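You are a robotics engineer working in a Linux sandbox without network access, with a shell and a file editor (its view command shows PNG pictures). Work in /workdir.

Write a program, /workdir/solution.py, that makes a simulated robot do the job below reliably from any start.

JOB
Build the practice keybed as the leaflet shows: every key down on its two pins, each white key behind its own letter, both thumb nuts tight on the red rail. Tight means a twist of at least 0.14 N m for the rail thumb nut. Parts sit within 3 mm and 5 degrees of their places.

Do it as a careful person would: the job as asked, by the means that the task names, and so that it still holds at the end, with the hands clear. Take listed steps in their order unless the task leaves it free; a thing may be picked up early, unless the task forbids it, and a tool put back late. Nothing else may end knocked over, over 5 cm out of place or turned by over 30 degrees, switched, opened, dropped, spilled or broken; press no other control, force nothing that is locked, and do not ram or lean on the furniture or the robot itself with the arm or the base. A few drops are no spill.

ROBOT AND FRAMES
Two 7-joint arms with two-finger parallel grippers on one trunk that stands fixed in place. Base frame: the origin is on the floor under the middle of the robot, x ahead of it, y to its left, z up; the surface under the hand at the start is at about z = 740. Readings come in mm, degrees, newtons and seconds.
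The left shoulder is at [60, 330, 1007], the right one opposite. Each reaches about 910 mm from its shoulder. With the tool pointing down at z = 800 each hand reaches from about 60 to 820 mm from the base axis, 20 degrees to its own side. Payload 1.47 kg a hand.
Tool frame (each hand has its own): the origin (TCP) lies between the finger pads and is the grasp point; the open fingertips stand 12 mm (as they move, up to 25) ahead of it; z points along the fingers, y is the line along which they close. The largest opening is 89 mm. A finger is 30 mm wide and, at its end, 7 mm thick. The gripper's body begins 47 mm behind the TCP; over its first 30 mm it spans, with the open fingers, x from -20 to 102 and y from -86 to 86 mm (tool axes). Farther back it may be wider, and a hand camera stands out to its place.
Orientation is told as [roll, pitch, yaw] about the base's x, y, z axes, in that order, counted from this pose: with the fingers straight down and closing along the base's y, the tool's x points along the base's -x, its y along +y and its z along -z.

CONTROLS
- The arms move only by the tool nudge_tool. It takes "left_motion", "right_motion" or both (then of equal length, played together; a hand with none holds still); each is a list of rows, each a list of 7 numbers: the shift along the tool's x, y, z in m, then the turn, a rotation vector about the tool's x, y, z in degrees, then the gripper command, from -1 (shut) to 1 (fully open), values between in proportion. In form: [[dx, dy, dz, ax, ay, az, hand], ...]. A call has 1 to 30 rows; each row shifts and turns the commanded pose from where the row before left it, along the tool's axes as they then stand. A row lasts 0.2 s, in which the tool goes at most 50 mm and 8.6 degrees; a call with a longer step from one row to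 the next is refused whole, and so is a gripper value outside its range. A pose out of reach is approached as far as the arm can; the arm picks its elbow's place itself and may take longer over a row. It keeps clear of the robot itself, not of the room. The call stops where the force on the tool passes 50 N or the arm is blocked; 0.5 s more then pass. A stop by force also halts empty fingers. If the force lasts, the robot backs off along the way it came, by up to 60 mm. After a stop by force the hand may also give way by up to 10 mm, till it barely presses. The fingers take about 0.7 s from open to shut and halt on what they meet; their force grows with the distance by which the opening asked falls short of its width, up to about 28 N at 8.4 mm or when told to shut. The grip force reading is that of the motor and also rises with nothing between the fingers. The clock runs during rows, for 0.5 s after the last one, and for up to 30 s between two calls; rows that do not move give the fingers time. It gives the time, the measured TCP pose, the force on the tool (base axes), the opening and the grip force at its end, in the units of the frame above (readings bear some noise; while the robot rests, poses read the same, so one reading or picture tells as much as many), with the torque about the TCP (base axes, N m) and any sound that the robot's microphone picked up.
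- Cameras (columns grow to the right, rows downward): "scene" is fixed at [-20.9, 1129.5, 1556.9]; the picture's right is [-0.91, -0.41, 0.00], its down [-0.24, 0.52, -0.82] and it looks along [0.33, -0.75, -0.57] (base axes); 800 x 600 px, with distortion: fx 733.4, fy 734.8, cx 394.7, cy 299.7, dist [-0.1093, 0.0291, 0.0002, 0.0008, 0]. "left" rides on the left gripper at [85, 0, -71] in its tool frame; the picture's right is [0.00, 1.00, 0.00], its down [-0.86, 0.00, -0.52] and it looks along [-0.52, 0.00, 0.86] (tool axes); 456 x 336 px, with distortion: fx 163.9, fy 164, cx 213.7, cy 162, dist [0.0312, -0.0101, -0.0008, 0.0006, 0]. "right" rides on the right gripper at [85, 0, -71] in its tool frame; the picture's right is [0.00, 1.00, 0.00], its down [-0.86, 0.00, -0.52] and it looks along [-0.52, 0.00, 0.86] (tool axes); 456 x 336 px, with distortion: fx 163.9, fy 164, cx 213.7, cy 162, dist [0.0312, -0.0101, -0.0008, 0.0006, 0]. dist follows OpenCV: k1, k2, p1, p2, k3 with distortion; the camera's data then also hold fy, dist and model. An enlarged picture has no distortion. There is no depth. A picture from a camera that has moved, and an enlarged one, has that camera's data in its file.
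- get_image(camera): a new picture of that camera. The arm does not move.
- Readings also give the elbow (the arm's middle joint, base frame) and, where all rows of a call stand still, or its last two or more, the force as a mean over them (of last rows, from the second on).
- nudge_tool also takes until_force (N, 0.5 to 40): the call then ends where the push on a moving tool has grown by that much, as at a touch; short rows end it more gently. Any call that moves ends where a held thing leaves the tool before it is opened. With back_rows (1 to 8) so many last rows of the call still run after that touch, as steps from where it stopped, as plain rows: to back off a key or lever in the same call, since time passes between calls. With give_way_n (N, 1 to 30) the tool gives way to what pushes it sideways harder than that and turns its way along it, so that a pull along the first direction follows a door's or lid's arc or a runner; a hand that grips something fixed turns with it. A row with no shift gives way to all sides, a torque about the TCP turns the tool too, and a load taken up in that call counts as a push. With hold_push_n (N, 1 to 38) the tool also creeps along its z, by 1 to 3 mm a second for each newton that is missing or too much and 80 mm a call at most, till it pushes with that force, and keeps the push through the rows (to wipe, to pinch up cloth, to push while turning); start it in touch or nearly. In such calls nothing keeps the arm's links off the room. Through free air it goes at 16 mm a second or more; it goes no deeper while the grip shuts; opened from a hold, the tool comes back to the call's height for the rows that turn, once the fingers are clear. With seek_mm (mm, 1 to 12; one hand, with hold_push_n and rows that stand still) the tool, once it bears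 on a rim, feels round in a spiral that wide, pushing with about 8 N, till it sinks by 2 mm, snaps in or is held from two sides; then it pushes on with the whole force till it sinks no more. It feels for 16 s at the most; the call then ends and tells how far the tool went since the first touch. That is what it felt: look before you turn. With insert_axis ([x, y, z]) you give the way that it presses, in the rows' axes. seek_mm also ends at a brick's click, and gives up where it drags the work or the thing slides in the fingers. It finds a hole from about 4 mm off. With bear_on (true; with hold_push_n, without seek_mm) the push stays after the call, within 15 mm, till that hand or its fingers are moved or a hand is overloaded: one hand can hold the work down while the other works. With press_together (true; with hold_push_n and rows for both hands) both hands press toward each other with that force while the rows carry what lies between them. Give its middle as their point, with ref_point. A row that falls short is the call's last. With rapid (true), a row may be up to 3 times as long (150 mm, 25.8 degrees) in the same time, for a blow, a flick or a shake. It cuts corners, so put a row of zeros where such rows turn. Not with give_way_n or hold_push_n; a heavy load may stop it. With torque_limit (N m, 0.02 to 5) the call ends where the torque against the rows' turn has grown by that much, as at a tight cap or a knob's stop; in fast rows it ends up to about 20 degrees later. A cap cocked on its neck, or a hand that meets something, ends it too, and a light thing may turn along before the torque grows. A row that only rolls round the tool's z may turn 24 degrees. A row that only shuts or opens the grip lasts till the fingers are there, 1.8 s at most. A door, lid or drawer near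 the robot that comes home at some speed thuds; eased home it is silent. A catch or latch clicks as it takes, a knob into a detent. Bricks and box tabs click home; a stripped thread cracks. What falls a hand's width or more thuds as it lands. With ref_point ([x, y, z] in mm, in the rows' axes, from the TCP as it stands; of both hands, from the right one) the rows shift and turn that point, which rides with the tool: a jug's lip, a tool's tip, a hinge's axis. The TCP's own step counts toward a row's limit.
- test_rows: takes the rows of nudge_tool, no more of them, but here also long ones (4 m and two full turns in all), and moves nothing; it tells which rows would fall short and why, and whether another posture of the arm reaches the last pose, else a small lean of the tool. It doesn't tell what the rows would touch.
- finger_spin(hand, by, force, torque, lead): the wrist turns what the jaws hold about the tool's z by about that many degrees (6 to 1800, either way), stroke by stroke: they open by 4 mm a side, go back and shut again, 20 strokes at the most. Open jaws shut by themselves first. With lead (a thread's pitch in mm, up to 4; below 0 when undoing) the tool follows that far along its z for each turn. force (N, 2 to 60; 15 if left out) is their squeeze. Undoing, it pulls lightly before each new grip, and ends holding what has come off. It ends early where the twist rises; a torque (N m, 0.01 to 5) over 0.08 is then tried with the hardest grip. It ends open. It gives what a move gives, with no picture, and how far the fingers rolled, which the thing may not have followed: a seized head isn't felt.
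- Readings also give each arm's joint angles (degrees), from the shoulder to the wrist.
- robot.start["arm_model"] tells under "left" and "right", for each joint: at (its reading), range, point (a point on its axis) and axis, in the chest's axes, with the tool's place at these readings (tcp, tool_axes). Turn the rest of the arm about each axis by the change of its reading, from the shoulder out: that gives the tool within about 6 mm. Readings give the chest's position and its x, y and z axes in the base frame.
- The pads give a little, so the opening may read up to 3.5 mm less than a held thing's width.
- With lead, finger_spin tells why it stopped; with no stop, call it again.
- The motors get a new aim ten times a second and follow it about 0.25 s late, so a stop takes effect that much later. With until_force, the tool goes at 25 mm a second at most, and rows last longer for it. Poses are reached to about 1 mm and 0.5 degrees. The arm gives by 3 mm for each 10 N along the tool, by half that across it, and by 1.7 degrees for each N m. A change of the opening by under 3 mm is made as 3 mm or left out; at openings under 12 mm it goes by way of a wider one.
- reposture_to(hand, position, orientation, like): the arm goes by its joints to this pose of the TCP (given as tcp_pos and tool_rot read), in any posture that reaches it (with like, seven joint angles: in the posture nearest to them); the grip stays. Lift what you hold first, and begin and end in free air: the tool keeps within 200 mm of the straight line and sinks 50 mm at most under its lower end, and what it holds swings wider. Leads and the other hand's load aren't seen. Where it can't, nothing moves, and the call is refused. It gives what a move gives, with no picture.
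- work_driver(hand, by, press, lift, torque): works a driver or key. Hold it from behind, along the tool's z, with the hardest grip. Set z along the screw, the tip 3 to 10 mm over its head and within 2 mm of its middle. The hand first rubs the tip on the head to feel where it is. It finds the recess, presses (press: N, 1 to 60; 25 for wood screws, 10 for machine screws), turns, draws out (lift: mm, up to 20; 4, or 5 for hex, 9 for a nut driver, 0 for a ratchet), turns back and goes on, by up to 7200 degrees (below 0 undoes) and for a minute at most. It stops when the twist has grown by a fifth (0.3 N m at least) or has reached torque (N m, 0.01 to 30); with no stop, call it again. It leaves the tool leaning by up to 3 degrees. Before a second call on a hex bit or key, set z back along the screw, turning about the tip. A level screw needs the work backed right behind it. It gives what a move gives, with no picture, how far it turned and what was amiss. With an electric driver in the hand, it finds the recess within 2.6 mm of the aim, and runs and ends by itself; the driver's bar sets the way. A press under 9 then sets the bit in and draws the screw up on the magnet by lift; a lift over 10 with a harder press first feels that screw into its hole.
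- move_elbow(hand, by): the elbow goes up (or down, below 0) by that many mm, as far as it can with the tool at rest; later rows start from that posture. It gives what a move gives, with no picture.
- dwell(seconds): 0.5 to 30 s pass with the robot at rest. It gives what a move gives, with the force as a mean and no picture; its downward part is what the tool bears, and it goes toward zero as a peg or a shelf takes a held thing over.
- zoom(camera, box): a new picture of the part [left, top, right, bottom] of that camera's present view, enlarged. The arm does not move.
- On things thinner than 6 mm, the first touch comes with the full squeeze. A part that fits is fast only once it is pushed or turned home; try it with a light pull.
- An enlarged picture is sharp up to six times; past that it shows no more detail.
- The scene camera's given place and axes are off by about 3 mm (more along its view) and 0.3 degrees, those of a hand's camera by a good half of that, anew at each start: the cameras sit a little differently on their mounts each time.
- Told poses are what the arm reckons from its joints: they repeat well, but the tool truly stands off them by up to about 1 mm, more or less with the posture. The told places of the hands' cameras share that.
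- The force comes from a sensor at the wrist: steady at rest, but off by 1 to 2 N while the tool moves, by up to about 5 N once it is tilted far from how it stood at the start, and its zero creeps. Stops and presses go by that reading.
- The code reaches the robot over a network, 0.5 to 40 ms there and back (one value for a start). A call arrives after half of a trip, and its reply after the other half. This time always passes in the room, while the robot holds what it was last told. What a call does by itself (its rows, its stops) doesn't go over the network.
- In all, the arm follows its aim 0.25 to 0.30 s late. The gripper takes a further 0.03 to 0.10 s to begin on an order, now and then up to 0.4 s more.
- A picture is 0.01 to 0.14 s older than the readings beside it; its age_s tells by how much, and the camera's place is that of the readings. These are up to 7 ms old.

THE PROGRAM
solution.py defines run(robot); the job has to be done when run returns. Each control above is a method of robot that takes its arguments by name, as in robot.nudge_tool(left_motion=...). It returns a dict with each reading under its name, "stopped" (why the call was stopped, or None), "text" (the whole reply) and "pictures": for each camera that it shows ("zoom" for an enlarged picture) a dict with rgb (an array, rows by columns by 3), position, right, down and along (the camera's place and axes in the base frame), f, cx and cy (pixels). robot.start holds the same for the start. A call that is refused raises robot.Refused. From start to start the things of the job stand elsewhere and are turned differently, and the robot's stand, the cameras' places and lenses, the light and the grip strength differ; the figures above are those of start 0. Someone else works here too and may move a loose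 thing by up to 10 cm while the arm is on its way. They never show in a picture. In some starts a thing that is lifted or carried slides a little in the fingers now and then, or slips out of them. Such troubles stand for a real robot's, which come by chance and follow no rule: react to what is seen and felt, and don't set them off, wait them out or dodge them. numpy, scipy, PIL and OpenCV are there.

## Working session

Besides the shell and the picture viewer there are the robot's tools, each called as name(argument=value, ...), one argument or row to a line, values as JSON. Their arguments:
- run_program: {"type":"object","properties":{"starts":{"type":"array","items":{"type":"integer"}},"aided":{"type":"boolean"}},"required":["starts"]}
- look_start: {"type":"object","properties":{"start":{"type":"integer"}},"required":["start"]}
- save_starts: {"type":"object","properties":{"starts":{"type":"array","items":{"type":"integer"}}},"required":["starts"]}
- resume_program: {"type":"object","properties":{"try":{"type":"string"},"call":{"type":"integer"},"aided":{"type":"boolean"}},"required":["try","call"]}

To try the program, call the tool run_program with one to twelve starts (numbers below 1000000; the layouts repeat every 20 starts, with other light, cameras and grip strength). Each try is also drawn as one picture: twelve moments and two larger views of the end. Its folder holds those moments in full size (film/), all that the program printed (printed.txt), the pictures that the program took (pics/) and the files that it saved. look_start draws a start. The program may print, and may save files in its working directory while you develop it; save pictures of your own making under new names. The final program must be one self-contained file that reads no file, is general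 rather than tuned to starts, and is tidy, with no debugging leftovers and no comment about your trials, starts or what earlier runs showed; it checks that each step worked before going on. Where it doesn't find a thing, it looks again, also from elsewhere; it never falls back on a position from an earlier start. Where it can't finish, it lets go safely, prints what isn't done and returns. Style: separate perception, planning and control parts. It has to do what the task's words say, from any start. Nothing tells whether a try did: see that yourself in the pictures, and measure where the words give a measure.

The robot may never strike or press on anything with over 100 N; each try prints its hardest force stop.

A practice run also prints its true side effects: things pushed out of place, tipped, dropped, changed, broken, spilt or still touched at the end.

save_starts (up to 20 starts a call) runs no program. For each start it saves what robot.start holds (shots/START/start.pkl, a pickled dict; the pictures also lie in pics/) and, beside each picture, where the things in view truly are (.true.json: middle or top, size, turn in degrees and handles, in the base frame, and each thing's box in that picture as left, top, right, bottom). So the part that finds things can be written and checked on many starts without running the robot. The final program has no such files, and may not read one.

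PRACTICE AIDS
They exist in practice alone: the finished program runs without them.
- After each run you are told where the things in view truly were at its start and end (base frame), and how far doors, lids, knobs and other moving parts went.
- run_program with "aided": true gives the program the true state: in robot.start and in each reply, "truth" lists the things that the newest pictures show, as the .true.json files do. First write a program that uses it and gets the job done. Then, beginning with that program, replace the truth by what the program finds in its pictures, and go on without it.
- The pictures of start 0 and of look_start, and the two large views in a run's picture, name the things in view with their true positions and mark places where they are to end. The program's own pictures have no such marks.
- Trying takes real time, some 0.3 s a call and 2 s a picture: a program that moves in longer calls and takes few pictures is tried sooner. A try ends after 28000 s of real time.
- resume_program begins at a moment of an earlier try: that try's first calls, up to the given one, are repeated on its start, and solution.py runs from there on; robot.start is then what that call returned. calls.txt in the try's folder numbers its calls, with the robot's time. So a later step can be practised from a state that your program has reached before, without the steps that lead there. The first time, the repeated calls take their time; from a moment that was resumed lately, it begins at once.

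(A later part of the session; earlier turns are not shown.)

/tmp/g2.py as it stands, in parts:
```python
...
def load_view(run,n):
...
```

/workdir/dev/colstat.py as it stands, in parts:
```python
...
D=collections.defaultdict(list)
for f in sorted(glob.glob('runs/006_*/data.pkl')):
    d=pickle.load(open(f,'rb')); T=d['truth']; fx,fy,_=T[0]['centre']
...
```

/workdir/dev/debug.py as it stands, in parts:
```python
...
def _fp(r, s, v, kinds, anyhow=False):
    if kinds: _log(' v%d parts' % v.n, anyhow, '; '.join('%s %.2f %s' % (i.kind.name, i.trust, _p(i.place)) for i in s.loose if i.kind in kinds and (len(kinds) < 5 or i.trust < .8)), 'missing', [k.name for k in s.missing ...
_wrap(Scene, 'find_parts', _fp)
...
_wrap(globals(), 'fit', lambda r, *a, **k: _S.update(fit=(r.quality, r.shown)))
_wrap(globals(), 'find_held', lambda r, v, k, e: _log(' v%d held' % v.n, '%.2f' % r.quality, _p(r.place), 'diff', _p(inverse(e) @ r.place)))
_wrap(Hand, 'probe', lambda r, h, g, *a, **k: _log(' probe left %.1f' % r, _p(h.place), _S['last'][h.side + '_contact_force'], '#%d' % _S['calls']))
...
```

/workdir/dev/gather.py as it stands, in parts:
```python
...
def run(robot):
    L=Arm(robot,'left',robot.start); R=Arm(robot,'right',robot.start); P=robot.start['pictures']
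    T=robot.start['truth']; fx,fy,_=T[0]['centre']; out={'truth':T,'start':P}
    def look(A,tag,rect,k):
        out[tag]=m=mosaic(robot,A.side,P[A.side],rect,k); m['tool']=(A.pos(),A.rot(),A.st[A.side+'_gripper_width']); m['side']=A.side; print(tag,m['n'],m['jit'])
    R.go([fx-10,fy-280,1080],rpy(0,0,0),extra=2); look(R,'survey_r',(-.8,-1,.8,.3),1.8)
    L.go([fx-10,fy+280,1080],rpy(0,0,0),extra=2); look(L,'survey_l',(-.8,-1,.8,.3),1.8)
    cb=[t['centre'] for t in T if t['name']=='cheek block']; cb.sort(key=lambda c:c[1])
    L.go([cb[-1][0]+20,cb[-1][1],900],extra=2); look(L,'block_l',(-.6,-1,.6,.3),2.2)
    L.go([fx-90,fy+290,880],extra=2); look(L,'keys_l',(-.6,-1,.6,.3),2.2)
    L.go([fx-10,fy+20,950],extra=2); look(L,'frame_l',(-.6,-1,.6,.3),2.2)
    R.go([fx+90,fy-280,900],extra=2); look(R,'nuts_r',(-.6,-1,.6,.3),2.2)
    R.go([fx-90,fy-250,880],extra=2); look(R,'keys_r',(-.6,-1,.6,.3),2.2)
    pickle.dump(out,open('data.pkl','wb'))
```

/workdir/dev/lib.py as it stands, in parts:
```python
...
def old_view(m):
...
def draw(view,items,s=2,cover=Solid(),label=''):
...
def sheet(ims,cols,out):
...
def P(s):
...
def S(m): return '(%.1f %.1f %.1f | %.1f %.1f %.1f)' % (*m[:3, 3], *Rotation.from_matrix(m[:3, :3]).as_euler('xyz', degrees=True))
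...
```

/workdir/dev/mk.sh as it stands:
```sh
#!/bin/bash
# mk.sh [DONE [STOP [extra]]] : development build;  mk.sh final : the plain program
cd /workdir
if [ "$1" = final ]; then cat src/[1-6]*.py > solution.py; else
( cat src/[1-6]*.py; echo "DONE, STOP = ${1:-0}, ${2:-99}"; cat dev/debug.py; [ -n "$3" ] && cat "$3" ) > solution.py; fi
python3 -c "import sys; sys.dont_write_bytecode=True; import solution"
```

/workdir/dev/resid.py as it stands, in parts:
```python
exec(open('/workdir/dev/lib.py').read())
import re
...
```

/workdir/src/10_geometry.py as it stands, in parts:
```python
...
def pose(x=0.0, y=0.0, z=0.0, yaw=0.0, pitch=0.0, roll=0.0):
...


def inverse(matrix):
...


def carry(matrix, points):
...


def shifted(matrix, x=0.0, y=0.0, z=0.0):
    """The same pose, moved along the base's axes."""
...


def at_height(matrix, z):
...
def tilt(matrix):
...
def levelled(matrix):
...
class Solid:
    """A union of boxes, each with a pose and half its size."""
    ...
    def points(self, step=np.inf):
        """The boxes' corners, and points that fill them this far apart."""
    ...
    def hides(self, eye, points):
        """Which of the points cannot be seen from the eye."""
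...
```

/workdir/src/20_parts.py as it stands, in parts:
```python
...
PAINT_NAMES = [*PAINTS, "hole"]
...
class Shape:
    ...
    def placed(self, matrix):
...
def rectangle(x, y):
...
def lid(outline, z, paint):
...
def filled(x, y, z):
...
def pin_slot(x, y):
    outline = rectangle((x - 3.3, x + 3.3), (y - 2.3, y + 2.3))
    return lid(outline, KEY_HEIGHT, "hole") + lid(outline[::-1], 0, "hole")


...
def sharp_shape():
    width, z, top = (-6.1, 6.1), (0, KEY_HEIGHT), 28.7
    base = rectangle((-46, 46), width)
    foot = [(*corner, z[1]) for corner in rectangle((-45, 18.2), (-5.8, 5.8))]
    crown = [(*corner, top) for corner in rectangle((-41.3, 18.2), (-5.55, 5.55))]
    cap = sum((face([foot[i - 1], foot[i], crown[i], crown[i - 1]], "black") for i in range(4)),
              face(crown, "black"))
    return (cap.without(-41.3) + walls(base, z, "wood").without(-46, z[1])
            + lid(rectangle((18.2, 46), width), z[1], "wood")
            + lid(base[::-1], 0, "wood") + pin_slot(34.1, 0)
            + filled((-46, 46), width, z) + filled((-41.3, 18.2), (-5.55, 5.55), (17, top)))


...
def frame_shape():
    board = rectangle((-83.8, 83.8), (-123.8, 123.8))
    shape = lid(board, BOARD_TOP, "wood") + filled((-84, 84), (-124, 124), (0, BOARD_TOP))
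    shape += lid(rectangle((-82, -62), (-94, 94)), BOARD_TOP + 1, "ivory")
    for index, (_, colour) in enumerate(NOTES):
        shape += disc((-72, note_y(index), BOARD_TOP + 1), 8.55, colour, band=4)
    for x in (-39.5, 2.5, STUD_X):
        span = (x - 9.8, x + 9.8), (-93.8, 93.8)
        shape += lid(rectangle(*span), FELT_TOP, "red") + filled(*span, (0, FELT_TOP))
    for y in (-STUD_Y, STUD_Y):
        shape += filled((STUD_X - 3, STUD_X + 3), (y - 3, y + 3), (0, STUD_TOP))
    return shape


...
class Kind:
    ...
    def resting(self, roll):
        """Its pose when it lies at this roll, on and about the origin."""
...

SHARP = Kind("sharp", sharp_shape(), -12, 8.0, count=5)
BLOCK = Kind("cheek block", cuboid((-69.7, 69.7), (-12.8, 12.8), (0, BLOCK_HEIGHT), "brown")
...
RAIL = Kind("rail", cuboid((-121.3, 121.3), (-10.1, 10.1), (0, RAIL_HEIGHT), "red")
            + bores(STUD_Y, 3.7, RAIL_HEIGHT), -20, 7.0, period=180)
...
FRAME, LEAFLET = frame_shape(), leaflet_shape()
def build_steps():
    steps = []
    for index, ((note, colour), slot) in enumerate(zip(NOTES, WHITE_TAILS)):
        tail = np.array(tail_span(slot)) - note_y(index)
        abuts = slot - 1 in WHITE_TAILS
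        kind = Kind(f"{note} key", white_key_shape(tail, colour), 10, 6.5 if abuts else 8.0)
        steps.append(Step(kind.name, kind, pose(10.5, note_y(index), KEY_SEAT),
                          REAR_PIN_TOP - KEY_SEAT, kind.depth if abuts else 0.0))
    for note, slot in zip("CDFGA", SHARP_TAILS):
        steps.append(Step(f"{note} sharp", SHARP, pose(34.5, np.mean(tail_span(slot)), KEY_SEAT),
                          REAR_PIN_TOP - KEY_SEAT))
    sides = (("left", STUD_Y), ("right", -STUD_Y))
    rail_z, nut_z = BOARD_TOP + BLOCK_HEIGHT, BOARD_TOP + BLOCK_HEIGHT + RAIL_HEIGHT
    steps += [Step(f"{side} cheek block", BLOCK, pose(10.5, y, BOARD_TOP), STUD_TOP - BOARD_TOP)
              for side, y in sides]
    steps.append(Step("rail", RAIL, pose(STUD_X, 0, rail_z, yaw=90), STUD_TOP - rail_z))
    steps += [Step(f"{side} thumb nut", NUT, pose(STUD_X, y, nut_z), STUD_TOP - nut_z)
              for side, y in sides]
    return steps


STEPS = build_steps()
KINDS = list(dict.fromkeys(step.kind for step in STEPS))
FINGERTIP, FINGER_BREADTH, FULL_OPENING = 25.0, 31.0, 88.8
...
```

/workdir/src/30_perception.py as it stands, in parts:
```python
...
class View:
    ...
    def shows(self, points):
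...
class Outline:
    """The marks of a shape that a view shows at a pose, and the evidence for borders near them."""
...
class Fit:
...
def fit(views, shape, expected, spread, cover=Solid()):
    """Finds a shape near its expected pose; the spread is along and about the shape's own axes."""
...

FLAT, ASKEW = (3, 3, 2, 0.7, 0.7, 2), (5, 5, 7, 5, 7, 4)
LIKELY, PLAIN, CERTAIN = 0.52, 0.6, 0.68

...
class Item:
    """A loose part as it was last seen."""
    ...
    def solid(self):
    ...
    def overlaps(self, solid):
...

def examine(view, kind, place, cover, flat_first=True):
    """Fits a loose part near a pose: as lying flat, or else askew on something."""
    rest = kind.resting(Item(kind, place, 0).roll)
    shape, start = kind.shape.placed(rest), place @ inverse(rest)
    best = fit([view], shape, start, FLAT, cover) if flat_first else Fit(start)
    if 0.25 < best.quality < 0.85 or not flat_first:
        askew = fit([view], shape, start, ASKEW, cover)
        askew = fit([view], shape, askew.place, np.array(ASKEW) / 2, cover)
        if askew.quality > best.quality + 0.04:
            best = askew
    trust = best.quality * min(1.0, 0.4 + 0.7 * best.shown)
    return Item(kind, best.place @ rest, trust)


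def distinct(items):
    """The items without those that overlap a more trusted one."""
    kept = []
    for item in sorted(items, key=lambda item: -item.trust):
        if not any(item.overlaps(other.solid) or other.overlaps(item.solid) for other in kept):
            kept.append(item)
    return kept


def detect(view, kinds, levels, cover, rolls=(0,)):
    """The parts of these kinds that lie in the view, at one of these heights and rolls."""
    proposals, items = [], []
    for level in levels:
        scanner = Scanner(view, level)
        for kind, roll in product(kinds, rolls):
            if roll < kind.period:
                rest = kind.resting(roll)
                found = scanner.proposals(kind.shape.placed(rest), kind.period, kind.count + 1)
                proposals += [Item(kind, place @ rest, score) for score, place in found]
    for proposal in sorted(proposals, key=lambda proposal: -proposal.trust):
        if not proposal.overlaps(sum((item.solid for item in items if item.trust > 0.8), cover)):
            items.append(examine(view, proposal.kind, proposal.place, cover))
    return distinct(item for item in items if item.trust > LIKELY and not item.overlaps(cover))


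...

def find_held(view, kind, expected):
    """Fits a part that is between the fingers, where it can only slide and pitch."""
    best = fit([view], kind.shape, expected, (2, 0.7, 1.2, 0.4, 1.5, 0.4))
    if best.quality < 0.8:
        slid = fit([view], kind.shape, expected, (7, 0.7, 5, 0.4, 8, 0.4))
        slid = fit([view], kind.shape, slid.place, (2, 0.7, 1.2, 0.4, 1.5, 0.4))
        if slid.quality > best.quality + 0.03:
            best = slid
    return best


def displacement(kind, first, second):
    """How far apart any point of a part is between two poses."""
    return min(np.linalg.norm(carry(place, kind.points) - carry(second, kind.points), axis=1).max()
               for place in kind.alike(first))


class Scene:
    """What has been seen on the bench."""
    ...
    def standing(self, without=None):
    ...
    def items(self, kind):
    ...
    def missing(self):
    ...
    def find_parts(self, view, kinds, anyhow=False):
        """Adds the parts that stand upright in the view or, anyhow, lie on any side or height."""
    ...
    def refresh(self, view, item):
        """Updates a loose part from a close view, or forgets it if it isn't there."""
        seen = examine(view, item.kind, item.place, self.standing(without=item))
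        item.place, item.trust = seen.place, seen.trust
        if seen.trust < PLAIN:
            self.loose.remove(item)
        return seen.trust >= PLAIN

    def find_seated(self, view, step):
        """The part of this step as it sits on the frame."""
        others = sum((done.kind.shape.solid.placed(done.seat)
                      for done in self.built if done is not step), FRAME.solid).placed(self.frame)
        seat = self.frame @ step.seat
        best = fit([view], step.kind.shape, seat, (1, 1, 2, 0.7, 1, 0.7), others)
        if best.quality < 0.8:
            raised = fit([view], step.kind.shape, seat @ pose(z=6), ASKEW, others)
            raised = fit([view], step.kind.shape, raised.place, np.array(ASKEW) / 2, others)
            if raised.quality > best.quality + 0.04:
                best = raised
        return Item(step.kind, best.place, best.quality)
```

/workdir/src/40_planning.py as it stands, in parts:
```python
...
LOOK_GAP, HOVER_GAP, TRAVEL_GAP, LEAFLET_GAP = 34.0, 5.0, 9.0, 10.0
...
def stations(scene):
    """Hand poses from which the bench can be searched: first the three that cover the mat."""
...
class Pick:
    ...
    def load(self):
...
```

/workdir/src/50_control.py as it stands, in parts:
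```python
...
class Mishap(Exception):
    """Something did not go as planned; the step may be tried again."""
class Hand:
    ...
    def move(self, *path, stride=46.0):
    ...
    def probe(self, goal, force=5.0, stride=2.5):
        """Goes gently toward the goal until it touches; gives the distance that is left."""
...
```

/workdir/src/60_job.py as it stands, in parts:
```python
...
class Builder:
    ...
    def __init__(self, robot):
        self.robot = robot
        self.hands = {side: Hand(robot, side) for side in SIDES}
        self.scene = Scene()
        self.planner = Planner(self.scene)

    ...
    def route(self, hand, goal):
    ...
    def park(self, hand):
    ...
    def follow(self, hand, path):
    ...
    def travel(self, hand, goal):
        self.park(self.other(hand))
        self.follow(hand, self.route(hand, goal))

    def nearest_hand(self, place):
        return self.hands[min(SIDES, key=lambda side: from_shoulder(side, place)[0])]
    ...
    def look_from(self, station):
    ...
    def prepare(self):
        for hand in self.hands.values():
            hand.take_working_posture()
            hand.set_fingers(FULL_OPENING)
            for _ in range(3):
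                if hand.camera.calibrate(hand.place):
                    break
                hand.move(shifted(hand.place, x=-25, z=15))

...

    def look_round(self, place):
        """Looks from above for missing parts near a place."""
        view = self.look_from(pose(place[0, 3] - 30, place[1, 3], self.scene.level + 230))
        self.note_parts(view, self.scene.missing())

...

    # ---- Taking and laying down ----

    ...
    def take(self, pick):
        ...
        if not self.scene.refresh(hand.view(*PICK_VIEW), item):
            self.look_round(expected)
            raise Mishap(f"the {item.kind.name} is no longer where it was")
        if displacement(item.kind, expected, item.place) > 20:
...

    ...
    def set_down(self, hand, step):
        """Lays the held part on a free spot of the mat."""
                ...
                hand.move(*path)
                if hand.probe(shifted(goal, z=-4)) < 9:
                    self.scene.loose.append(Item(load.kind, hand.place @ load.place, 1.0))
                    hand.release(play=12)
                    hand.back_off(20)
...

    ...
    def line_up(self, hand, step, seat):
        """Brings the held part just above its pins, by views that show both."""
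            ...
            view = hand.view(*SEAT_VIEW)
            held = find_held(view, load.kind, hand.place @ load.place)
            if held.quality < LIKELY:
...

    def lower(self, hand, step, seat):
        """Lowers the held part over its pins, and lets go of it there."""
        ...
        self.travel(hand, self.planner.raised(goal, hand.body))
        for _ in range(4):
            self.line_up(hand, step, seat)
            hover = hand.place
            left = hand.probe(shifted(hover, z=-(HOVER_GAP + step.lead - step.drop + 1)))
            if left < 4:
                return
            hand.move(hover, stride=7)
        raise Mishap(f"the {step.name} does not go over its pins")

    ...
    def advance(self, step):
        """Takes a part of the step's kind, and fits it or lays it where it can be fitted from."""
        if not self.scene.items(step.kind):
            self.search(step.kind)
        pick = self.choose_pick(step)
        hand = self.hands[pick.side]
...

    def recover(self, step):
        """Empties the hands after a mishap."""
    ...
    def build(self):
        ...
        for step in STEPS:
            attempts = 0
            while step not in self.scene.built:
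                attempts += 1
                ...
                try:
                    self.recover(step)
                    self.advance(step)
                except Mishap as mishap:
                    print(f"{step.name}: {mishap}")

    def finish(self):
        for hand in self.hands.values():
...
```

```bash
cd /workdir && python3 - <<'E'
import re
def sub(f,a,b,n=1):
    s=open(f).read(); assert s.count(a)>=1,(f,a); open(f,'w').write(s.replace(a,b) if n==0 else s.replace(a,b,n))
f='src/20_parts.py'
sub(f,'(y - 2.3, y + 2.3)','(y - 2.15, y + 2.15)')
sub(f,'rectangle((-45, 18.2), (-5.8, 5.8))','rectangle((-45, 18), (-5.9, 5.9))')
sub(f,'rectangle((-41.3, 18.2), (-5.55, 5.55))]','rectangle((-41.3, 17.8), (-5.7, 5.7))]')
sub(f,'filled((-41.3, 18.2), (-5.55, 5.55), (17, top))','filled((-41.3, 17.8), (-5.7, 5.7), (17, top))')
sub(f,'lid(rectangle((18.2, 46), width)','lid(rectangle((18, 46), width)')
sub(f,'rectangle((-83.8, 83.8), (-123.8, 123.8))','rectangle((-83.5, 83.5), (-123.7, 123.7))')
sub(f,'sharp_shape(), -12, 8.0','sharp_shape(), -8, 9.5')
sub(f,'6.5 if abuts else 8.0','7.0 if abuts else 9.0')
f='src/30_perception.py'
s=open(f).read()
a=s.index('FLAT, ASKEW ='); b=s.index('LIKELY, PLAIN')
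s=s[:a]+'FLAT, ASKEW = (3, 3, 0.6, 0.2, 0.2, 2), (5, 5, 7, 5, 7, 4)\n'+s[b:]
a=s.index('def examine('); b=s.index('def distinct(')
s=s[:a]+'''def fit_either(view, shape, usual, unusual, cover=Solid()):
    """Fits a shape for two cases, each a pose and a spread; the second has to be clearly better."""
    best = fit([view], shape, *usual, cover)
    if best.quality < 0.88:
        place, spread = unusual
        other = fit([view], shape, place, spread, cover)
        other = fit([view], shape, other.place, np.array(spread) / 2, cover)
        if other.quality > best.quality + 0.06:
            return other
    return best


def examine(view, kind, place, level, cover):
    """Fits a loose part near a pose: as lying flat at that level, or else askew on something."""
    rest = kind.resting(Item(kind, place, 0).roll)
    start = place @ inverse(rest)
    flat = at_height(levelled(start), level)
    best = fit_either(view, kind.shape.placed(rest), (flat, FLAT), (start, ASKEW), cover)
    return Item(kind, best.place @ rest, best.quality * min(1.0, 0.4 + 0.7 * best.shown))


'''+s[b:]
s=s.replace('''                proposals += [Item(kind, place @ rest, score) for score, place in found]
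    for proposal in sorted(proposals, key=lambda proposal: -proposal.trust):
        if not proposal.overlaps(sum((item.solid for item in items if item.trust > 0.8), cover)):
            items.append(examine(view, proposal.kind, proposal.place, cover))
''','''                proposals += [(Item(kind, place @ rest, score), level) for score, place in found]
    for proposal, level in sorted(proposals, key=lambda pair: -pair[0].trust):
        if not proposal.overlaps(sum((item.solid for item in items if item.trust > 0.8), cover)):
            items.append(examine(view, proposal.kind, proposal.place, level, cover))
''')
a=s.index('\n\n\n\ndef find_held('); b=s.index('def displacement(')
s=s[:a]+'''

def find_held(view, kind, hand, expected):
    """Fits a part in the hand, where it sits as expected or else has slid and pitched."""
    pads = hand @ pose(z=kind.depth / 2 - FINGERTIP)
    inside = inverse(pads) @ expected
    found = fit_either(view, kind.shape.placed(inside), (pads, (0.8, 0.7, 0.5, 0.3, 0.15, 0.3)),
                       (pads, (5, 0.7, 4, 0.3, 6, 0.3)))
    return Fit(found.place @ inside, found.quality)


'''+s[b:]
s=s.replace("seen = examine(view, item.kind, item.place, self.standing(without=item))","seen = examine(view, item.kind, item.place, self.level, self.standing(without=item))")
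a=s.index('        best = fit([view], step.kind.shape, seat, (1, 1, 2'); 
s=s[:a]+'''        found = fit_either(view, step.kind.shape, (seat, (1, 1, 0.5, 0.3, 0.2, 0.7)),
                           (seat @ pose(z=6), (2, 2, 7, 3, 7, 2)), others)
        return Item(step.kind, found.place, found.quality)
'''
open(f,'w').write(s)
E
cat > /tmp/t1.py <<'E'
exec(open('/workdir/dev/lib.py').read())
for f in sorted(glob.glob('runs/006_*/data.pkl')):
    d=pickle.load(open(f,'rb')); T=d['truth']; fr=pose(*T[0]['centre'][:2],752,yaw=T[0]['yaw']+90); out=[]; t=time.time(); seen=set()
    for k in('survey_l','survey_r'):
        v=old_view(d[k])
        for it in detect(v,KINDS,[752],FRAME.solid.placed(fr)):
            c=carry(it.place,[0,0,it.kind.points[:,2].max()/2]); n=it.kind.name
            m=[(np.linalg.norm(c-x['centre']),i) for i,x in enumerate(T) if x['name'].replace(' piano','').replace('sharp key','sharp')==n.lower()]
            if m:
                e,i=min(m); seen.add(i) if e<12 else 0
                if e>5 or it.trust<.78 or abs(tilt(it.place)-T[i]['tilt'])>2: out.append('%s %.2f e%.0f t%.0f/%d'%(n,it.trust,e,tilt(it.place),T[i]['tilt']))
            elif it.trust<.9: out.append('%s %.2f %s'%(n,it.trust,(inverse(fr)@it.place)[:2,3].round()))
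    print(f[9:-9],round(time.time()-t,1),'MISS',[x['name'] for i,x in enumerate(T) if i and i not in seen],out)
E
python3 /tmp/t1.py
```

```text
start0 10.7 MISS [] ['sharp 0.54 e94 t0/0']
start105 10.7 MISS ['cheek block'] ['sharp 0.55 e99 t0/0', 'sharp 0.88 e5 t0/0']
start126 10.7 MISS [] ['cheek block 0.89 e4 t4/7', 'sharp 0.64 e72 t0/0']
start147 10.7 MISS [] ['cheek block 0.95 e5 t1/3']
start168 10.5 MISS [] ['sharp 0.53 e100 t0/0', 'sharp 0.54 e98 t0/0']
start189 9.0 MISS [] []
start21 10.0 MISS [] ['sharp 0.55 e103 t0/0']
start210 10.3 MISS [] ['thumb nut 0.52 [321. 633.]', 'thumb nut 0.88 [  54. -297.]']
start231 10.1 MISS [] ['thumb nut 0.53 [ 72. 491.]']
start42 9.5 MISS [] []
start63 9.2 MISS [] []
start84 9.3 MISS ['b piano key'] []
```

```bash
cd /workdir && python3 - <<'E'
def sub(f,a,b,n=1):
    s=open(f).read(); assert s.count(a)>=1,(f,a); open(f,'w').write(s.replace(a,b) if n==0 else s.replace(a,b,n))
f='src/30_perception.py'
sub(f,'''    def find_seated(self''','''    def review(self, view):
        """Updates all the loose parts that lie in plain sight."""
        for item in list(self.loose):
            points = carry(item.place, item.kind.points[::7])
            if (view.shows(points) & ~view.own_hand.hides(view.eye, points)).all():
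                self.refresh(view, item)

    def find_seated(self''')
f='src/60_job.py'
s=open(f).read()
a=s.index('    def look_round('); b=s.index('    # ---- Taking and')
s=s[:a]+'''    def look_over(self, station):
        """Brings what is known of the loose parts up to date, as far as the station shows them."""
        view = self.look_from(station)
        self.scene.review(view)
        self.scene.find_parts(view, self.scene.missing())
        self.scene.find_parts(view, self.scene.missing(), anyhow=True)

    def search(self, step):
        """Looks for lost parts of the step's kind; one of them may have fallen into its seat."""
        for station in stations(self.scene):
            if step.kind not in self.scene.missing():
                break
            self.look_over(station)
        if not self.scene.items(step.kind):
            raise Mishap(f"the {step.kind.name} is not to be seen")

'''+s[b:]
s=s.replace('''            self.look_round(expected)
''','')
s=s.replace('''                if hand.probe(shifted(goal, z=-4)) < 9:
                    self.scene.loose.append(Item(load.kind, hand.place @ load.place, 1.0))
''','''                if hand.probe(shifted(goal, z=-4)) < 12:
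                    self.scene.loose.append(Item(load.kind, place, 1.0))
''')
s=s.replace('held = find_held(view, load.kind, hand.place @ load.place)','held = find_held(view, load.kind, hand.place, hand.place @ load.place)')
s=s.replace('''        for _ in range(4):
            self.line_up(hand, step, seat)
            hover = hand.place
            left = hand.probe(shifted(hover, z=-(HOVER_GAP + step.lead - step.drop + 1)))
            if left < 4:
                return
            hand.move(hover, stride=7)
''','''        for offset in (0, 0, -1.2, 1.2):
            self.line_up(hand, step, pose(x=offset) @ seat)
            hover = hand.place
            left = hand.probe(shifted(hover, z=-(HOVER_GAP + step.lead - step.drop + 1)))
            if left < 7 - step.drop / 2:
                return
            hand.move(hover, stride=7)
''')
s=s.replace('''        if not self.scene.items(step.kind):
            self.search(step.kind)
''','''        self.search(step)
''')
s=s.replace('''        for hand in self.hands.values():
            if hand.load:
                self.set_down(hand, step)

''','''        place = self.active.place
        for hand in self.hands.values():
            if hand.load:
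                self.set_down(hand, step)
        self.look_over(pose(place[0, 3] - 30, place[1, 3], self.scene.level + 230))

''')
s=s.replace('''                    self.recover(step)
''','''                    if troubled:
                        self.recover(step)
                    troubled = False
''').replace('''                    print(f"{step.name}: {mishap}")
''','''                    print(f"{step.name}: {mishap}")
                    troubled = True
''').replace('            attempts = 0\n','            attempts, troubled = 0, False\n')
s=s.replace('''        self.park(self.other(hand))
        self.follow(hand, self.route(hand, goal))
''','''        self.park(self.other(hand))
        self.active = hand
        self.follow(hand, self.route(hand, goal))
''').replace('''        self.scene = Scene()
''','''        self.active = self.hands["left"]
        self.scene = Scene()
''')
open(f,'w').write(s)
E
sed -i "s/lambda r, v, k, e: _log(' v%d held'/lambda r, v, k, h, e: _log(' v%d held'/" dev/debug.py
dev/mk.sh 8 16
```

```text
(no output)
```

resume_program(
  try="010_start21",
  call=216,
  aided=true,
)

```text
start 21: the program ran to its end; ended at 897 s after 506 calls; force stops 0; side effects: kb rail is still touched; picture: runs/011_start21/film.png
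truly, at the start (base frame, mm): key frame middle [515.0, 78.0, 788.0], turned -90.0 degrees; low c piano key middle [410.0, 307.0, 761.0], turned -94.0 degrees; d piano key middle [415.0, -265.0, 761.0], turned -89.0 degrees; e piano key middle [413.0, -97.0, 761.0], turned -93.0 degrees; f piano key middle [587.0, -151.0, 761.0], turned -86.0 degrees; g piano key middle [410.0, 251.0, 761.0], turned -90.0 degrees; a piano key middle [583.0, 309.0, 761.0], turned -94.0 degrees; b piano key middle [409.0, 419.0, 761.0], turned -89.0 degrees; high c piano key middle [414.0, -209.0, 761.0], turned -91.0 degrees; sharp piano key middle [583.0, 253.0, 766.0], turned -89.0 degrees; sharp piano key middle [409.0, 363.0, 766.0], turned -88.0 degrees; sharp piano key middle [582.0, 365.0, 766.0], turned -91.0 degrees; sharp piano key middle [414.0, -153.0, 766.0], turned -90.0 degrees; sharp piano key middle [586.0, -95.0, 766.0], turned -89.0 degrees; cheek block middle [582.0, 421.0, 769.0], turned -90.0 degrees; cheek block middle [671.0, -263.0, 769.0], turned 107.0 degrees
truly, at the end (base frame, mm): key frame middle [515.0, 78.0, 788.0], turned -90.0 degrees; low c piano key middle [524.0, 160.0, 785.0], turned -90.0 degrees; d piano key middle [525.0, 137.0, 785.0], turned -89.0 degrees; e piano key middle [524.0, 114.0, 785.0], turned -89.0 degrees; f piano key middle [525.0, 90.0, 785.0], turned -90.0 degrees; g piano key middle [525.0, 66.0, 785.0], turned -90.0 degrees; a piano key middle [525.0, 43.0, 785.0], turned -90.0 degrees; b piano key middle [525.0, 19.0, 785.0], turned -89.0 degrees; high c piano key middle [526.0, -4.0, 785.0], turned -90.0 degrees; sharp piano key middle [549.0, 151.0, 790.0], turned -90.0 degrees; sharp piano key middle [549.0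, 81.0, 790.0], turned -90.0 degrees; sharp piano key middle [549.0, 123.0, 790.0], turned -90.0 degrees; sharp piano key middle [550.0, 28.0, 790.0], turned -89.0 degrees; sharp piano key middle [550.0, 55.0, 790.0], turned -90.0 degrees; cheek block middle [524.0, 187.0, 786.0], turned -90.0 degrees; cheek block middle [527.0, -30.0, 786.0], turned 91.0 degrees
rail: the frame is no longer where it was
rail: the frame is no longer where it was
rail: the frame is no longer where it was
rail: the frame is no longer where it was
rail: the frame is no longer where it was
rail: the frame is no longer where it was
rail: the frame is no longer where it was
rail: the frame is no longer where it was
Stopped: the rail could not be fitted
Not done: rail
```

```bash
cd /workdir; cut -c1-210 runs/011_start21/log.txt | head -130
```

```text
   0.0   #1 get_image ['taken']
   0.0   #2 get_image ['taken']
 250.0 calib left True [-0.82  1.61  1.72]
 251.5 calib right True [ 0.27 -1.22  3.53]
 257.7  v3 frame False  q0.53 s1.00
 261.7  v4 frame False  q0.53 s1.00
 267.4  v5 frame True (516.4 76.9 752.0 | 0.1 0.0 0.4) q0.88 s0.94
 274.4  v6 frame True (513.4 77.1 751.6 | -0.1 0.1 0.5) q0.83 s1.00
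 274.4  v6 parts False sharp 0.79 (581.6 250.2 751.7 | 0.0 0.0 1.4) missing ['sharp', 'cheek block', 'thumb nut']
 281.1  v7 parts False sharp 0.79 (581.6 250.2 751.7 | 0.0 0.0 1.4) missing ['sharp', 'cheek block', 'thumb nut']
 289.9  v8 parts False sharp 0.79 (581.6 250.2 751.7 | 0.0 0.0 1.4) missing []
 289.9 leaflet (214.3 -0.3 128.2 | 0.0 26.9 -0.1) q0.89 s0.33
 289.9 == C sharp  (call 40, real 99)
 299.6  pick left direct (573.7 250.0 795.9 | 0.0 0.0 1.4) open 29
 302.8  v9 item True 1.00 (583.6 251.8 751.5 | 0.0 0.0 1.5) from (581.6 250.2 751.7 | 0.0 0.0 1.4)
 306.1  probe left 0.0 (575.0 251.5 795.3 | 0.3 -0.1 1.3) [-0.2, 0.0, 0.0] #46
 307.2  grasp 12.4 of 11.4 [-0.2, 0.0, 0.1] #47
 311.0  v10 held 0.78 (548.0 150.4 834.2 | -0.0 1.0 0.7) diff (0.1 -0.1 0.9 | -0.0 1.0 0.1)
 311.0  v10 frame True (514.4 77.3 751.9 | -0.1 0.2 0.5) q0.92 s0.70
 314.1  v11 held 0.77 (548.3 151.1 804.6 | 0.0 0.1 0.2) diff (0.0 -0.2 0.0 | 0.0 0.0 0.1)
 314.1  v11 frame True (514.4 77.4 752.0 | -0.2 0.4 0.5) q0.90 s0.60
 319.2  probe left 7.3 (540.1 150.7 825.8 | -0.4 -0.6 0.5) [-0.6, 0.3, -0.3] #57
 320.9  v12 held 0.78 (549.9 150.3 805.4 | -0.4 0.4 0.6) diff (-0.1 -0.2 0.1 | -0.0 0.0 -0.1)
 320.9  v12 frame True (514.5 77.3 752.0 | -0.2 0.4 0.5) q0.89 s0.61
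 322.7  v13 held 0.78 (548.6 150.2 805.6 | -0.3 0.4 0.6) diff (0.2 0.3 0.2 | 0.0 0.0 -0.0)
 322.7  v13 frame True (514.6 77.4 752.3 | -0.2 0.3 0.5) q0.91 s0.61
 328.0  probe left 2.1 (540.2 151.1 819.5 | -0.1 -0.8 0.6) [-0.6, -0.5, 0.4] #65
 331.6  v14 frame True (514.4 77.5 752.0 | -0.1 0.3 0.5) q0.92 s0.66
 331.6  v14 seated 0.79 (0.5 -0.5 0.1 | 0.1 -0.0 1.2) d1.5
 331.6 == D sharp  (call 70, real 192)
 331.6  pick left direct (573.0 363.2 795.8 | 0.0 -0.0 -0.5) open 29
 335.0  v15 item True 0.99 (582.8 363.7 751.7 | 0.0 0.1 -0.6) from (581.0 363.1 751.6 | 0.0 -0.0 -0.5)
 338.3  probe left 0.0 (575.4 363.9 795.5 | -0.2 -0.2 -0.5) [-0.4, -0.2, 0.0] #75
 339.2  grasp 12.4 of 11.4 [-0.3, 0.0, 0.1] #76
 343.6  v16 held 0.70 (547.3 121.8 833.2 | -0.1 0.4 0.1) diff (-0.5 0.0 -0.1 | 0.1 0.0 0.0)
 343.6  v16 frame True (514.4 77.5 751.9 | -0.1 0.2 0.5) q0.92 s0.88
 346.8  v17 held 0.76 (548.6 121.5 805.5 | 0.2 0.9 0.6) diff (-0.8 -0.2 0.6 | 0.1 1.1 0.1)
 346.8  v17 frame True (514.4 77.3 751.8 | -0.1 0.3 0.4) q0.93 s0.79
 349.1  v18 held 0.76 (548.7 122.8 804.7 | -0.1 0.5 0.6) diff (0.3 0.0 0.0 | 0.0 0.0 0.0)
 349.1  v18 frame True (514.6 77.4 751.8 | -0.1 0.3 0.4) q0.92 s0.78
 354.6  probe left 0.0 (541.8 122.5 819.6 | -0.3 -0.4 0.1) [-0.9, 0.6, 2.5] #89
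 358.2  v19 frame True (514.5 77.4 751.9 | -0.1 0.3 0.4) q0.93 s0.84
 358.2  v19 seated 0.80 (0.5 -0.8 -0.0 | 0.1 0.0 0.7) d1.5
 358.2 == F sharp  (call 94, real 261)
 358.2   #95 test_rows ['left hand would fall short: row 1, 2, 3, 4, 5 (row 1: joint 1 at its end (1 is at the shoulder); short by 40.0 mm and 0.0 degrees; another posture of the arm reaches the last pose)']
 358.2  pick left direct (400.8 361.3 795.8 | 0.0 -0.0 2.6) open 29
 362.1  v20 item True 1.00 (410.1 362.3 751.7 | -0.0 0.0 2.4) from (408.8 361.6 751.6 | 0.0 -0.0 2.6)
 365.4  probe left 0.0 (401.8 362.1 795.8 | 0.1 0.0 2.5) [-0.3, -0.2, 0.1] #100
 366.5  grasp 12.4 of 11.4 [-0.2, -0.1, -0.1] #101
 371.1  v21 held 0.74 (548.8 80.4 834.5 | -0.2 0.5 0.0) diff (0.4 -0.2 0.0 | 0.0 0.0 0.0)
 371.1  v21 frame True (514.4 77.4 752.0 | -0.1 0.3 0.4) q0.92 s0.99
 374.3  v22 held 0.63 (548.9 82.0 805.4 | 0.3 0.3 0.6) diff (-0.2 0.0 0.1 | 0.1 -0.0 -0.0)
 374.3  v22 frame True (514.7 77.3 752.1 | -0.1 0.3 0.4) q0.89 s0.93
 376.5  v23 held 0.65 (549.5 81.0 804.5 | -0.4 0.2 0.6) diff (-0.2 -0.0 0.1 | 0.0 0.0 -0.0)
 376.5  v23 frame True (514.5 77.4 752.0 | -0.1 0.3 0.4) q0.89 s0.93
 382.0  probe left 1.0 (541.4 81.0 819.6 | -0.2 0.2 0.3) [-0.4, 0.0, 0.7] #114
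 385.7  v24 frame True (514.5 77.4 752.1 | -0.1 0.3 0.4) q0.91 s0.97
 385.7  v24 seated 0.81 (0.1 -0.7 -0.0 | 0.1 -0.0 0.5) d1.2
 385.7 == G sharp  (call 119, real 325)
 385.7   #120 test_rows ['left hand would fall short: row 1, 2, 3, 4, 5 (row 1: joint 1 at its end (1 is at the shoulder); short by 43.0 mm and 0.0 degrees; another posture of the arm reaches the last pose)']
 390.2  pick right direct (580.5 -96.5 795.8 | -0.0 0.0 1.4) open 29
 393.8  v25 item True 0.99 (587.1 -95.6 752.0 | 0.0 0.0 1.3) from (588.5 -96.3 751.6 | -0.0 0.0 1.4)
 397.1  probe left 0.0 (579.3 -95.6 796.4 | -0.3 0.1 1.4) [-0.2, -0.6, -0.6] #126
 398.2  grasp 12.4 of 11.4 [-0.2, -0.2, -0.6] #127
 402.2  v26 held 0.80 (549.6 54.3 833.9 | -0.4 0.5 0.1) diff (-0.5 0.0 0.0 | 0.0 0.0 -0.2)
 402.2  v26 frame True (515.5 77.8 751.9 | -0.1 -0.1 0.3) q0.92 s0.95
 405.6  v27 held 0.65 (550.0 54.9 805.0 | -0.3 -0.2 0.5) diff (-0.2 0.0 -0.1 | -0.0 0.0 -0.0)
 405.6  v27 frame True (515.7 78.0 751.8 | -0.1 -0.1 0.3) q0.88 s0.87
 411.0  probe left 0.0 (542.8 55.2 820.1 | -0.2 -0.2 0.7) [0.3, -0.9, -0.3] #137
 414.6  v28 frame True (515.7 77.6 751.8 | -0.1 -0.1 0.3) q0.92 s0.93
 414.6  v28 seated 0.86 (0.3 0.4 0.1 | -0.0 -0.0 0.0) d0.6
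 414.6 == A sharp  (call 142, real 390)
 414.6  pick right direct (407.9 -153.6 795.8 | -0.0 0.0 0.6) open 29
 418.4  v29 item True 1.00 (414.6 -153.0 752.1 | 0.0 -0.1 0.4) from (415.9 -153.5 751.6 | -0.0 0.0 0.6)
 421.7  probe left 0.0 (406.1 -152.1 796.1 | -0.2 -0.2 0.2) [0.5, 0.0, -0.6] #147
 422.9  grasp 12.4 of 11.4 [0.0, -0.4, -0.9] #148
 427.0  v30 held 0.76 (549.2 28.4 834.6 | -0.3 -0.2 0.4) diff (-0.0 -0.3 0.2 | -0.2 -0.0 -0.2)
 427.0  v30 frame True (515.8 77.8 751.6 | -0.0 0.0 0.3) q0.90 s0.83
 430.5  v31 held 0.60 (550.2 27.9 804.9 | 0.1 0.2 -0.1) diff (0.0 0.1 0.4 | -0.1 -0.0 0.0)
 430.5  v31 frame True (515.7 77.9 751.9 | -0.0 -0.0 0.3) q0.87 s0.72
 435.9  probe left 0.0 (542.5 28.3 820.2 | 0.1 0.0 0.6) [0.2, -0.4, 1.3] #158
 439.5  v32 frame True (515.6 78.0 751.7 | 0.0 -0.0 0.3) q0.89 s0.79
 439.5  v32 seated 0.87 (0.4 0.1 0.2 | -0.0 -0.0 0.0) d0.4
 439.5 == left cheek block  (call 163, real 446)
 444.1  pick left direct (590.7 419.3 802.5 | -0.0 0.0 0.9) open 44
 447.1  v33 item True 0.91 (581.9 419.6 751.4 | -0.0 0.1 0.7) from (580.6 419.1 751.5 | -0.0 0.0 0.9)
 450.4  probe left 0.0 (592.1 419.9 802.0 | 0.4 0.2 0.6) [-0.3, 0.1, -0.1] #169
 451.3  grasp 26.0 of 25.6 [-0.1, 0.2, 0.1] #170
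 455.7  v34 held 0.86 (526.9 185.9 834.7 | -0.3 -0.2 0.2) diff (0.7 -0.3 0.5 | -0.0 -0.0 -0.1)
 455.7  v34 frame True (514.7 77.5 752.4 | -0.1 0.1 0.5) q0.90 s0.60
 457.9  v35 held 0.88 (524.5 186.2 830.3 | -0.1 0.2 0.8) diff (-0.2 -0.3 -0.1 | 0.0 0.0 0.0)
 457.9  v35 frame True (514.5 77.3 752.3 | -0.1 0.2 0.5) q0.90 s0.58
 466.1  probe left 0.0 (533.6 186.7 819.0 | -0.1 0.2 0.3) [-0.7, 0.6, 2.5] #179
 469.7  v36 frame True (514.5 77.2 752.3 | -0.1 0.2 0.4) q0.87 s0.54
 469.7  v36 seated 0.98 (0.2 0.0 0.1 | 0.0 0.0 -0.0) d0.2
 469.7 == right cheek block  (call 184, real 509)
 473.6  pick right direct (682.2 -261.0 802.6 | -0.0 -0.0 17.1) open 44
 477.1  v37 item True 0.91 (671.1 -262.6 752.1 | -0.0 0.1 17.3) from (672.6 -264.0 751.6 | -0.0 -0.0 17.1)
 480.4  probe left 0.0 (681.4 -259.6 802.7 | 0.2 0.2 17.4) [0.1, -1.0, -0.4] #190
 481.6  grasp 26.0 of 25.6 [0.3, -1.0, -0.5] #191
 485.9  v38 held 0.83 (526.1 -30.3 835.3 | 0.0 0.2 -0.0) diff (-0.8 -0.1 -0.0 | 0.0 -0.1 -0.1)
 485.9  v38 frame True (515.8 77.9 751.6 | -0.1 0.1 0.3) q0.89 s0.55
 488.2  v39 held 0.83 (528.1 -31.4 829.3 | -0.3 -0.3 0.5) diff (0.4 -0.1 0.0 | -0.0 -0.0 -0.0)
 488.2  v39 frame True (516.2 77.5 751.8 | -0.1 0.1 0.3) q0.87 s0.52
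 490.4  v40 held 0.85 (526.8 -30.4 830.0 | -0.0 0.1 -0.0) diff (-0.2 0.2 -0.1 | -0.0 -0.0 -0.0)
 490.4  v40 frame True (515.8 77.8 751.6 | -0.1 0.0 0.3) q0.88 s0.53
 498.7  probe left 2.3 (537.8 -30.0 819.9 | 0.0 0.2 0.6) [0.0, -0.5, -0.1] #203
 502.4  v41 frame True (515.7 77.5 751.7 | -0.2 0.2 0.3) q0.85 s0.49
 502.4  v41 seated 0.94 (0.3 0.2 0.5 | -0.0 -0.1 -0.0) d0.7
 502.4 == rail  (call 208, real 580)
 506.8  pick left direct (372.0 52.7 780.6 | -0.0 0.0 86.9) open 38
 510.2  v42 item True 0.76 (373.8 74.1 751.6 | 0.0 -0.0 86.9) from (373.1 72.6 752.1 | -0.0 0.0 86.9)
 513.3  probe left 0.0 (372.8 53.6 780.1 | 0.3 0.1 86.9) [-0.4, -0.1, 0.0] #214
 514.5  grasp 20.0 of 20.2 [-0.2, 0.1, 0.5] #215
 518.6  v43 held 0.81 (583.8 79.4 834.2 | 0.0 0.2 90.5) diff (0.7 -0.2 -0.2 | 0.0 -0.0 0.1)
 518.6  v43 frame False  q0.65 s0.87
 524.5  v44 frame False  q0.18 s1.00
 530.3  v45 frame False  q0.68 s0.63
 538.0  v46 frame True (516.4 77.0 751.6 | -0.1 0.0 0.4) q0.89 s0.60
 538.0 MISHAP the frame is no longer where it was #235
 548.4  probe left 4.1 (371.7 52.9 780.3 | -0.1 -0.1 86.9) [0.1, 0.3, 0.2] #239
 557.1  v47 item True 0.99 (610.3 -197.3 751.5 | -0.0 0.0 6.0) from (610.8 -197.2 751.6 | -0.0 -0.0 6.0)
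 557.1  v47 item True 1.01 (556.7 -208.6 751.6 | -0.0 -0.0 -0.0) from (557.0 -208.6 751.6 | -0.0 -0.0 -0.0)
 557.1 == rail  (call 247, real 701)
 560.2  pick left direct (372.0 52.7 780.1 | 0.0 0.0 86.9) open 38
 563.8  v48 item True 0.79 (373.2 73.5 751.5 | -0.0 -0.0 87.0) from (373.1 72.6 751.6 | 0.0 0.0 86.9)
 566.8  probe left 0.0 (372.4 53.0 779.8 | 0.3 -0.0 87.1) [-0.1, 0.2, -0.2] #253
 568.0  grasp 20.0 of 20.2 [-0.3, 0.1, -0.3] #254
 572.1  v49 held 0.80 (585.5 77.3 834.5 | -0.1 -0.1 90.5) diff (0.5 -0.3 -0.0 | 0.0 -0.0 0.2)
 572.1  v49 frame False  q0.65 s0.87
```

```bash
cd /workdir && cat > /tmp/v1.py <<'E'
exec(open('/workdir/dev/resid.py').read())
run='011_start21'; fr=P('(515.2 77.6 751.8 | 0 0 0.4)')
def asm(n): return sum((s.kind.shape.placed(s.seat) for s in STEPS[:n]),FRAME)
def perpaint(v,shape,place,cover=Solid()):
    o=Outline(v,shape,place,cover,2); near=np.abs(o.offsets)<=1.1
    ev=np.minimum(1,1.6*o.evidence[:,near].max(1)); ins=o.inside[:,near].mean(1); w=o.frontal**2
    return ' '.join('%s w%.0f e%.2f i%.2f;'%(PAINT_NAMES[p],w[o.paints==p].sum(),np.average(ev[o.paints==p],weights=w[o.paints==p]),np.average(ins[o.paints==p],weights=w[o.paints==p])) for p in np.unique(o.paints))
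ims=[]
if __name__=='__main__':
  for n,k,held in((43,15,P('(583.8 79.4 834.2 | 0.0 0.2 90.5)')),(3,8,None),(45,15,None),(44,15,None)):
    v=load_view(run,n); cov=RAIL.shape.solid.placed(held) if held is not None else Solid()
    f=fit([v],asm(k),fr,(2,2,2,.2,.2,.7),cov); print(n,S(f.place),round(f.quality,2),perpaint(v,asm(k),f.place,cov))
    ims.append(draw(v,[(asm(k),f.place,'')],s=1.7,cover=cov,label=str(n)))
  sheet(ims,2,'/tmp/o.png')
E
python3 /tmp/v1.py
```

```text
43 (514.5 78.5 751.7 | -0.1 -0.0 0.3) 0.65 ivory w119 e0.79 i0.93; wood w20 e0.28 i0.25; black w66 e0.42 i0.88; brown w16 e0.61 i0.96; red w5 e1.00 i0.94; orange w6 e0.94 i0.87; yellow w7 e0.97 i0.90; green w6 e1.00 i1.00; teal w6 e1.00 i0.99; blue w3 e0.83 i0.98; purple w1 e0.18 i0.73; hole w1 e0.83 i1.00;
3 (513.4 76.7 752.0 | -0.2 0.0 0.5) 0.53 ivory w500 e0.75 i0.84; wood w215 e0.87 i0.88; red w81 e0.54 i0.30; orange w34 e0.37 i0.16; yellow w34 e0.33 i0.19; green w33 e0.92 i0.75; teal w33 e0.73 i0.37; blue w32 e0.82 i0.47; purple w31 e0.50 i0.25; hole w71 e0.42 i0.14;
45 (513.6 77.0 751.9 | -0.1 -0.0 0.6) 0.68 ivory w159 e0.75 i0.82; wood w178 e0.63 i0.75; black w104 e0.67 i0.67; brown w43 e0.85 i0.76; red w25 e0.85 i0.55; orange w25 e0.56 i0.32; yellow w23 e0.51 i0.31; green w20 e0.98 i0.86; hole w74 e0.73 i0.42;
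44 (513.1 77.0 752.4 | -0.1 0.0 0.5) 0.19 ivory w364 e0.40 i0.46; wood w192 e0.42 i0.49; black w109 e0.47 i0.49; brown w62 e0.90 i0.84; red w48 e0.80 i0.53; orange w25 e0.48 i0.29; yellow w24 e0.03 i0.00; green w25 e0.00 i0.00; teal w25 e0.00 i0.00; blue w24 e0.07 i0.02; purple w25 e0.84 i0.51; hole w102 e0.28 i0.16;
```

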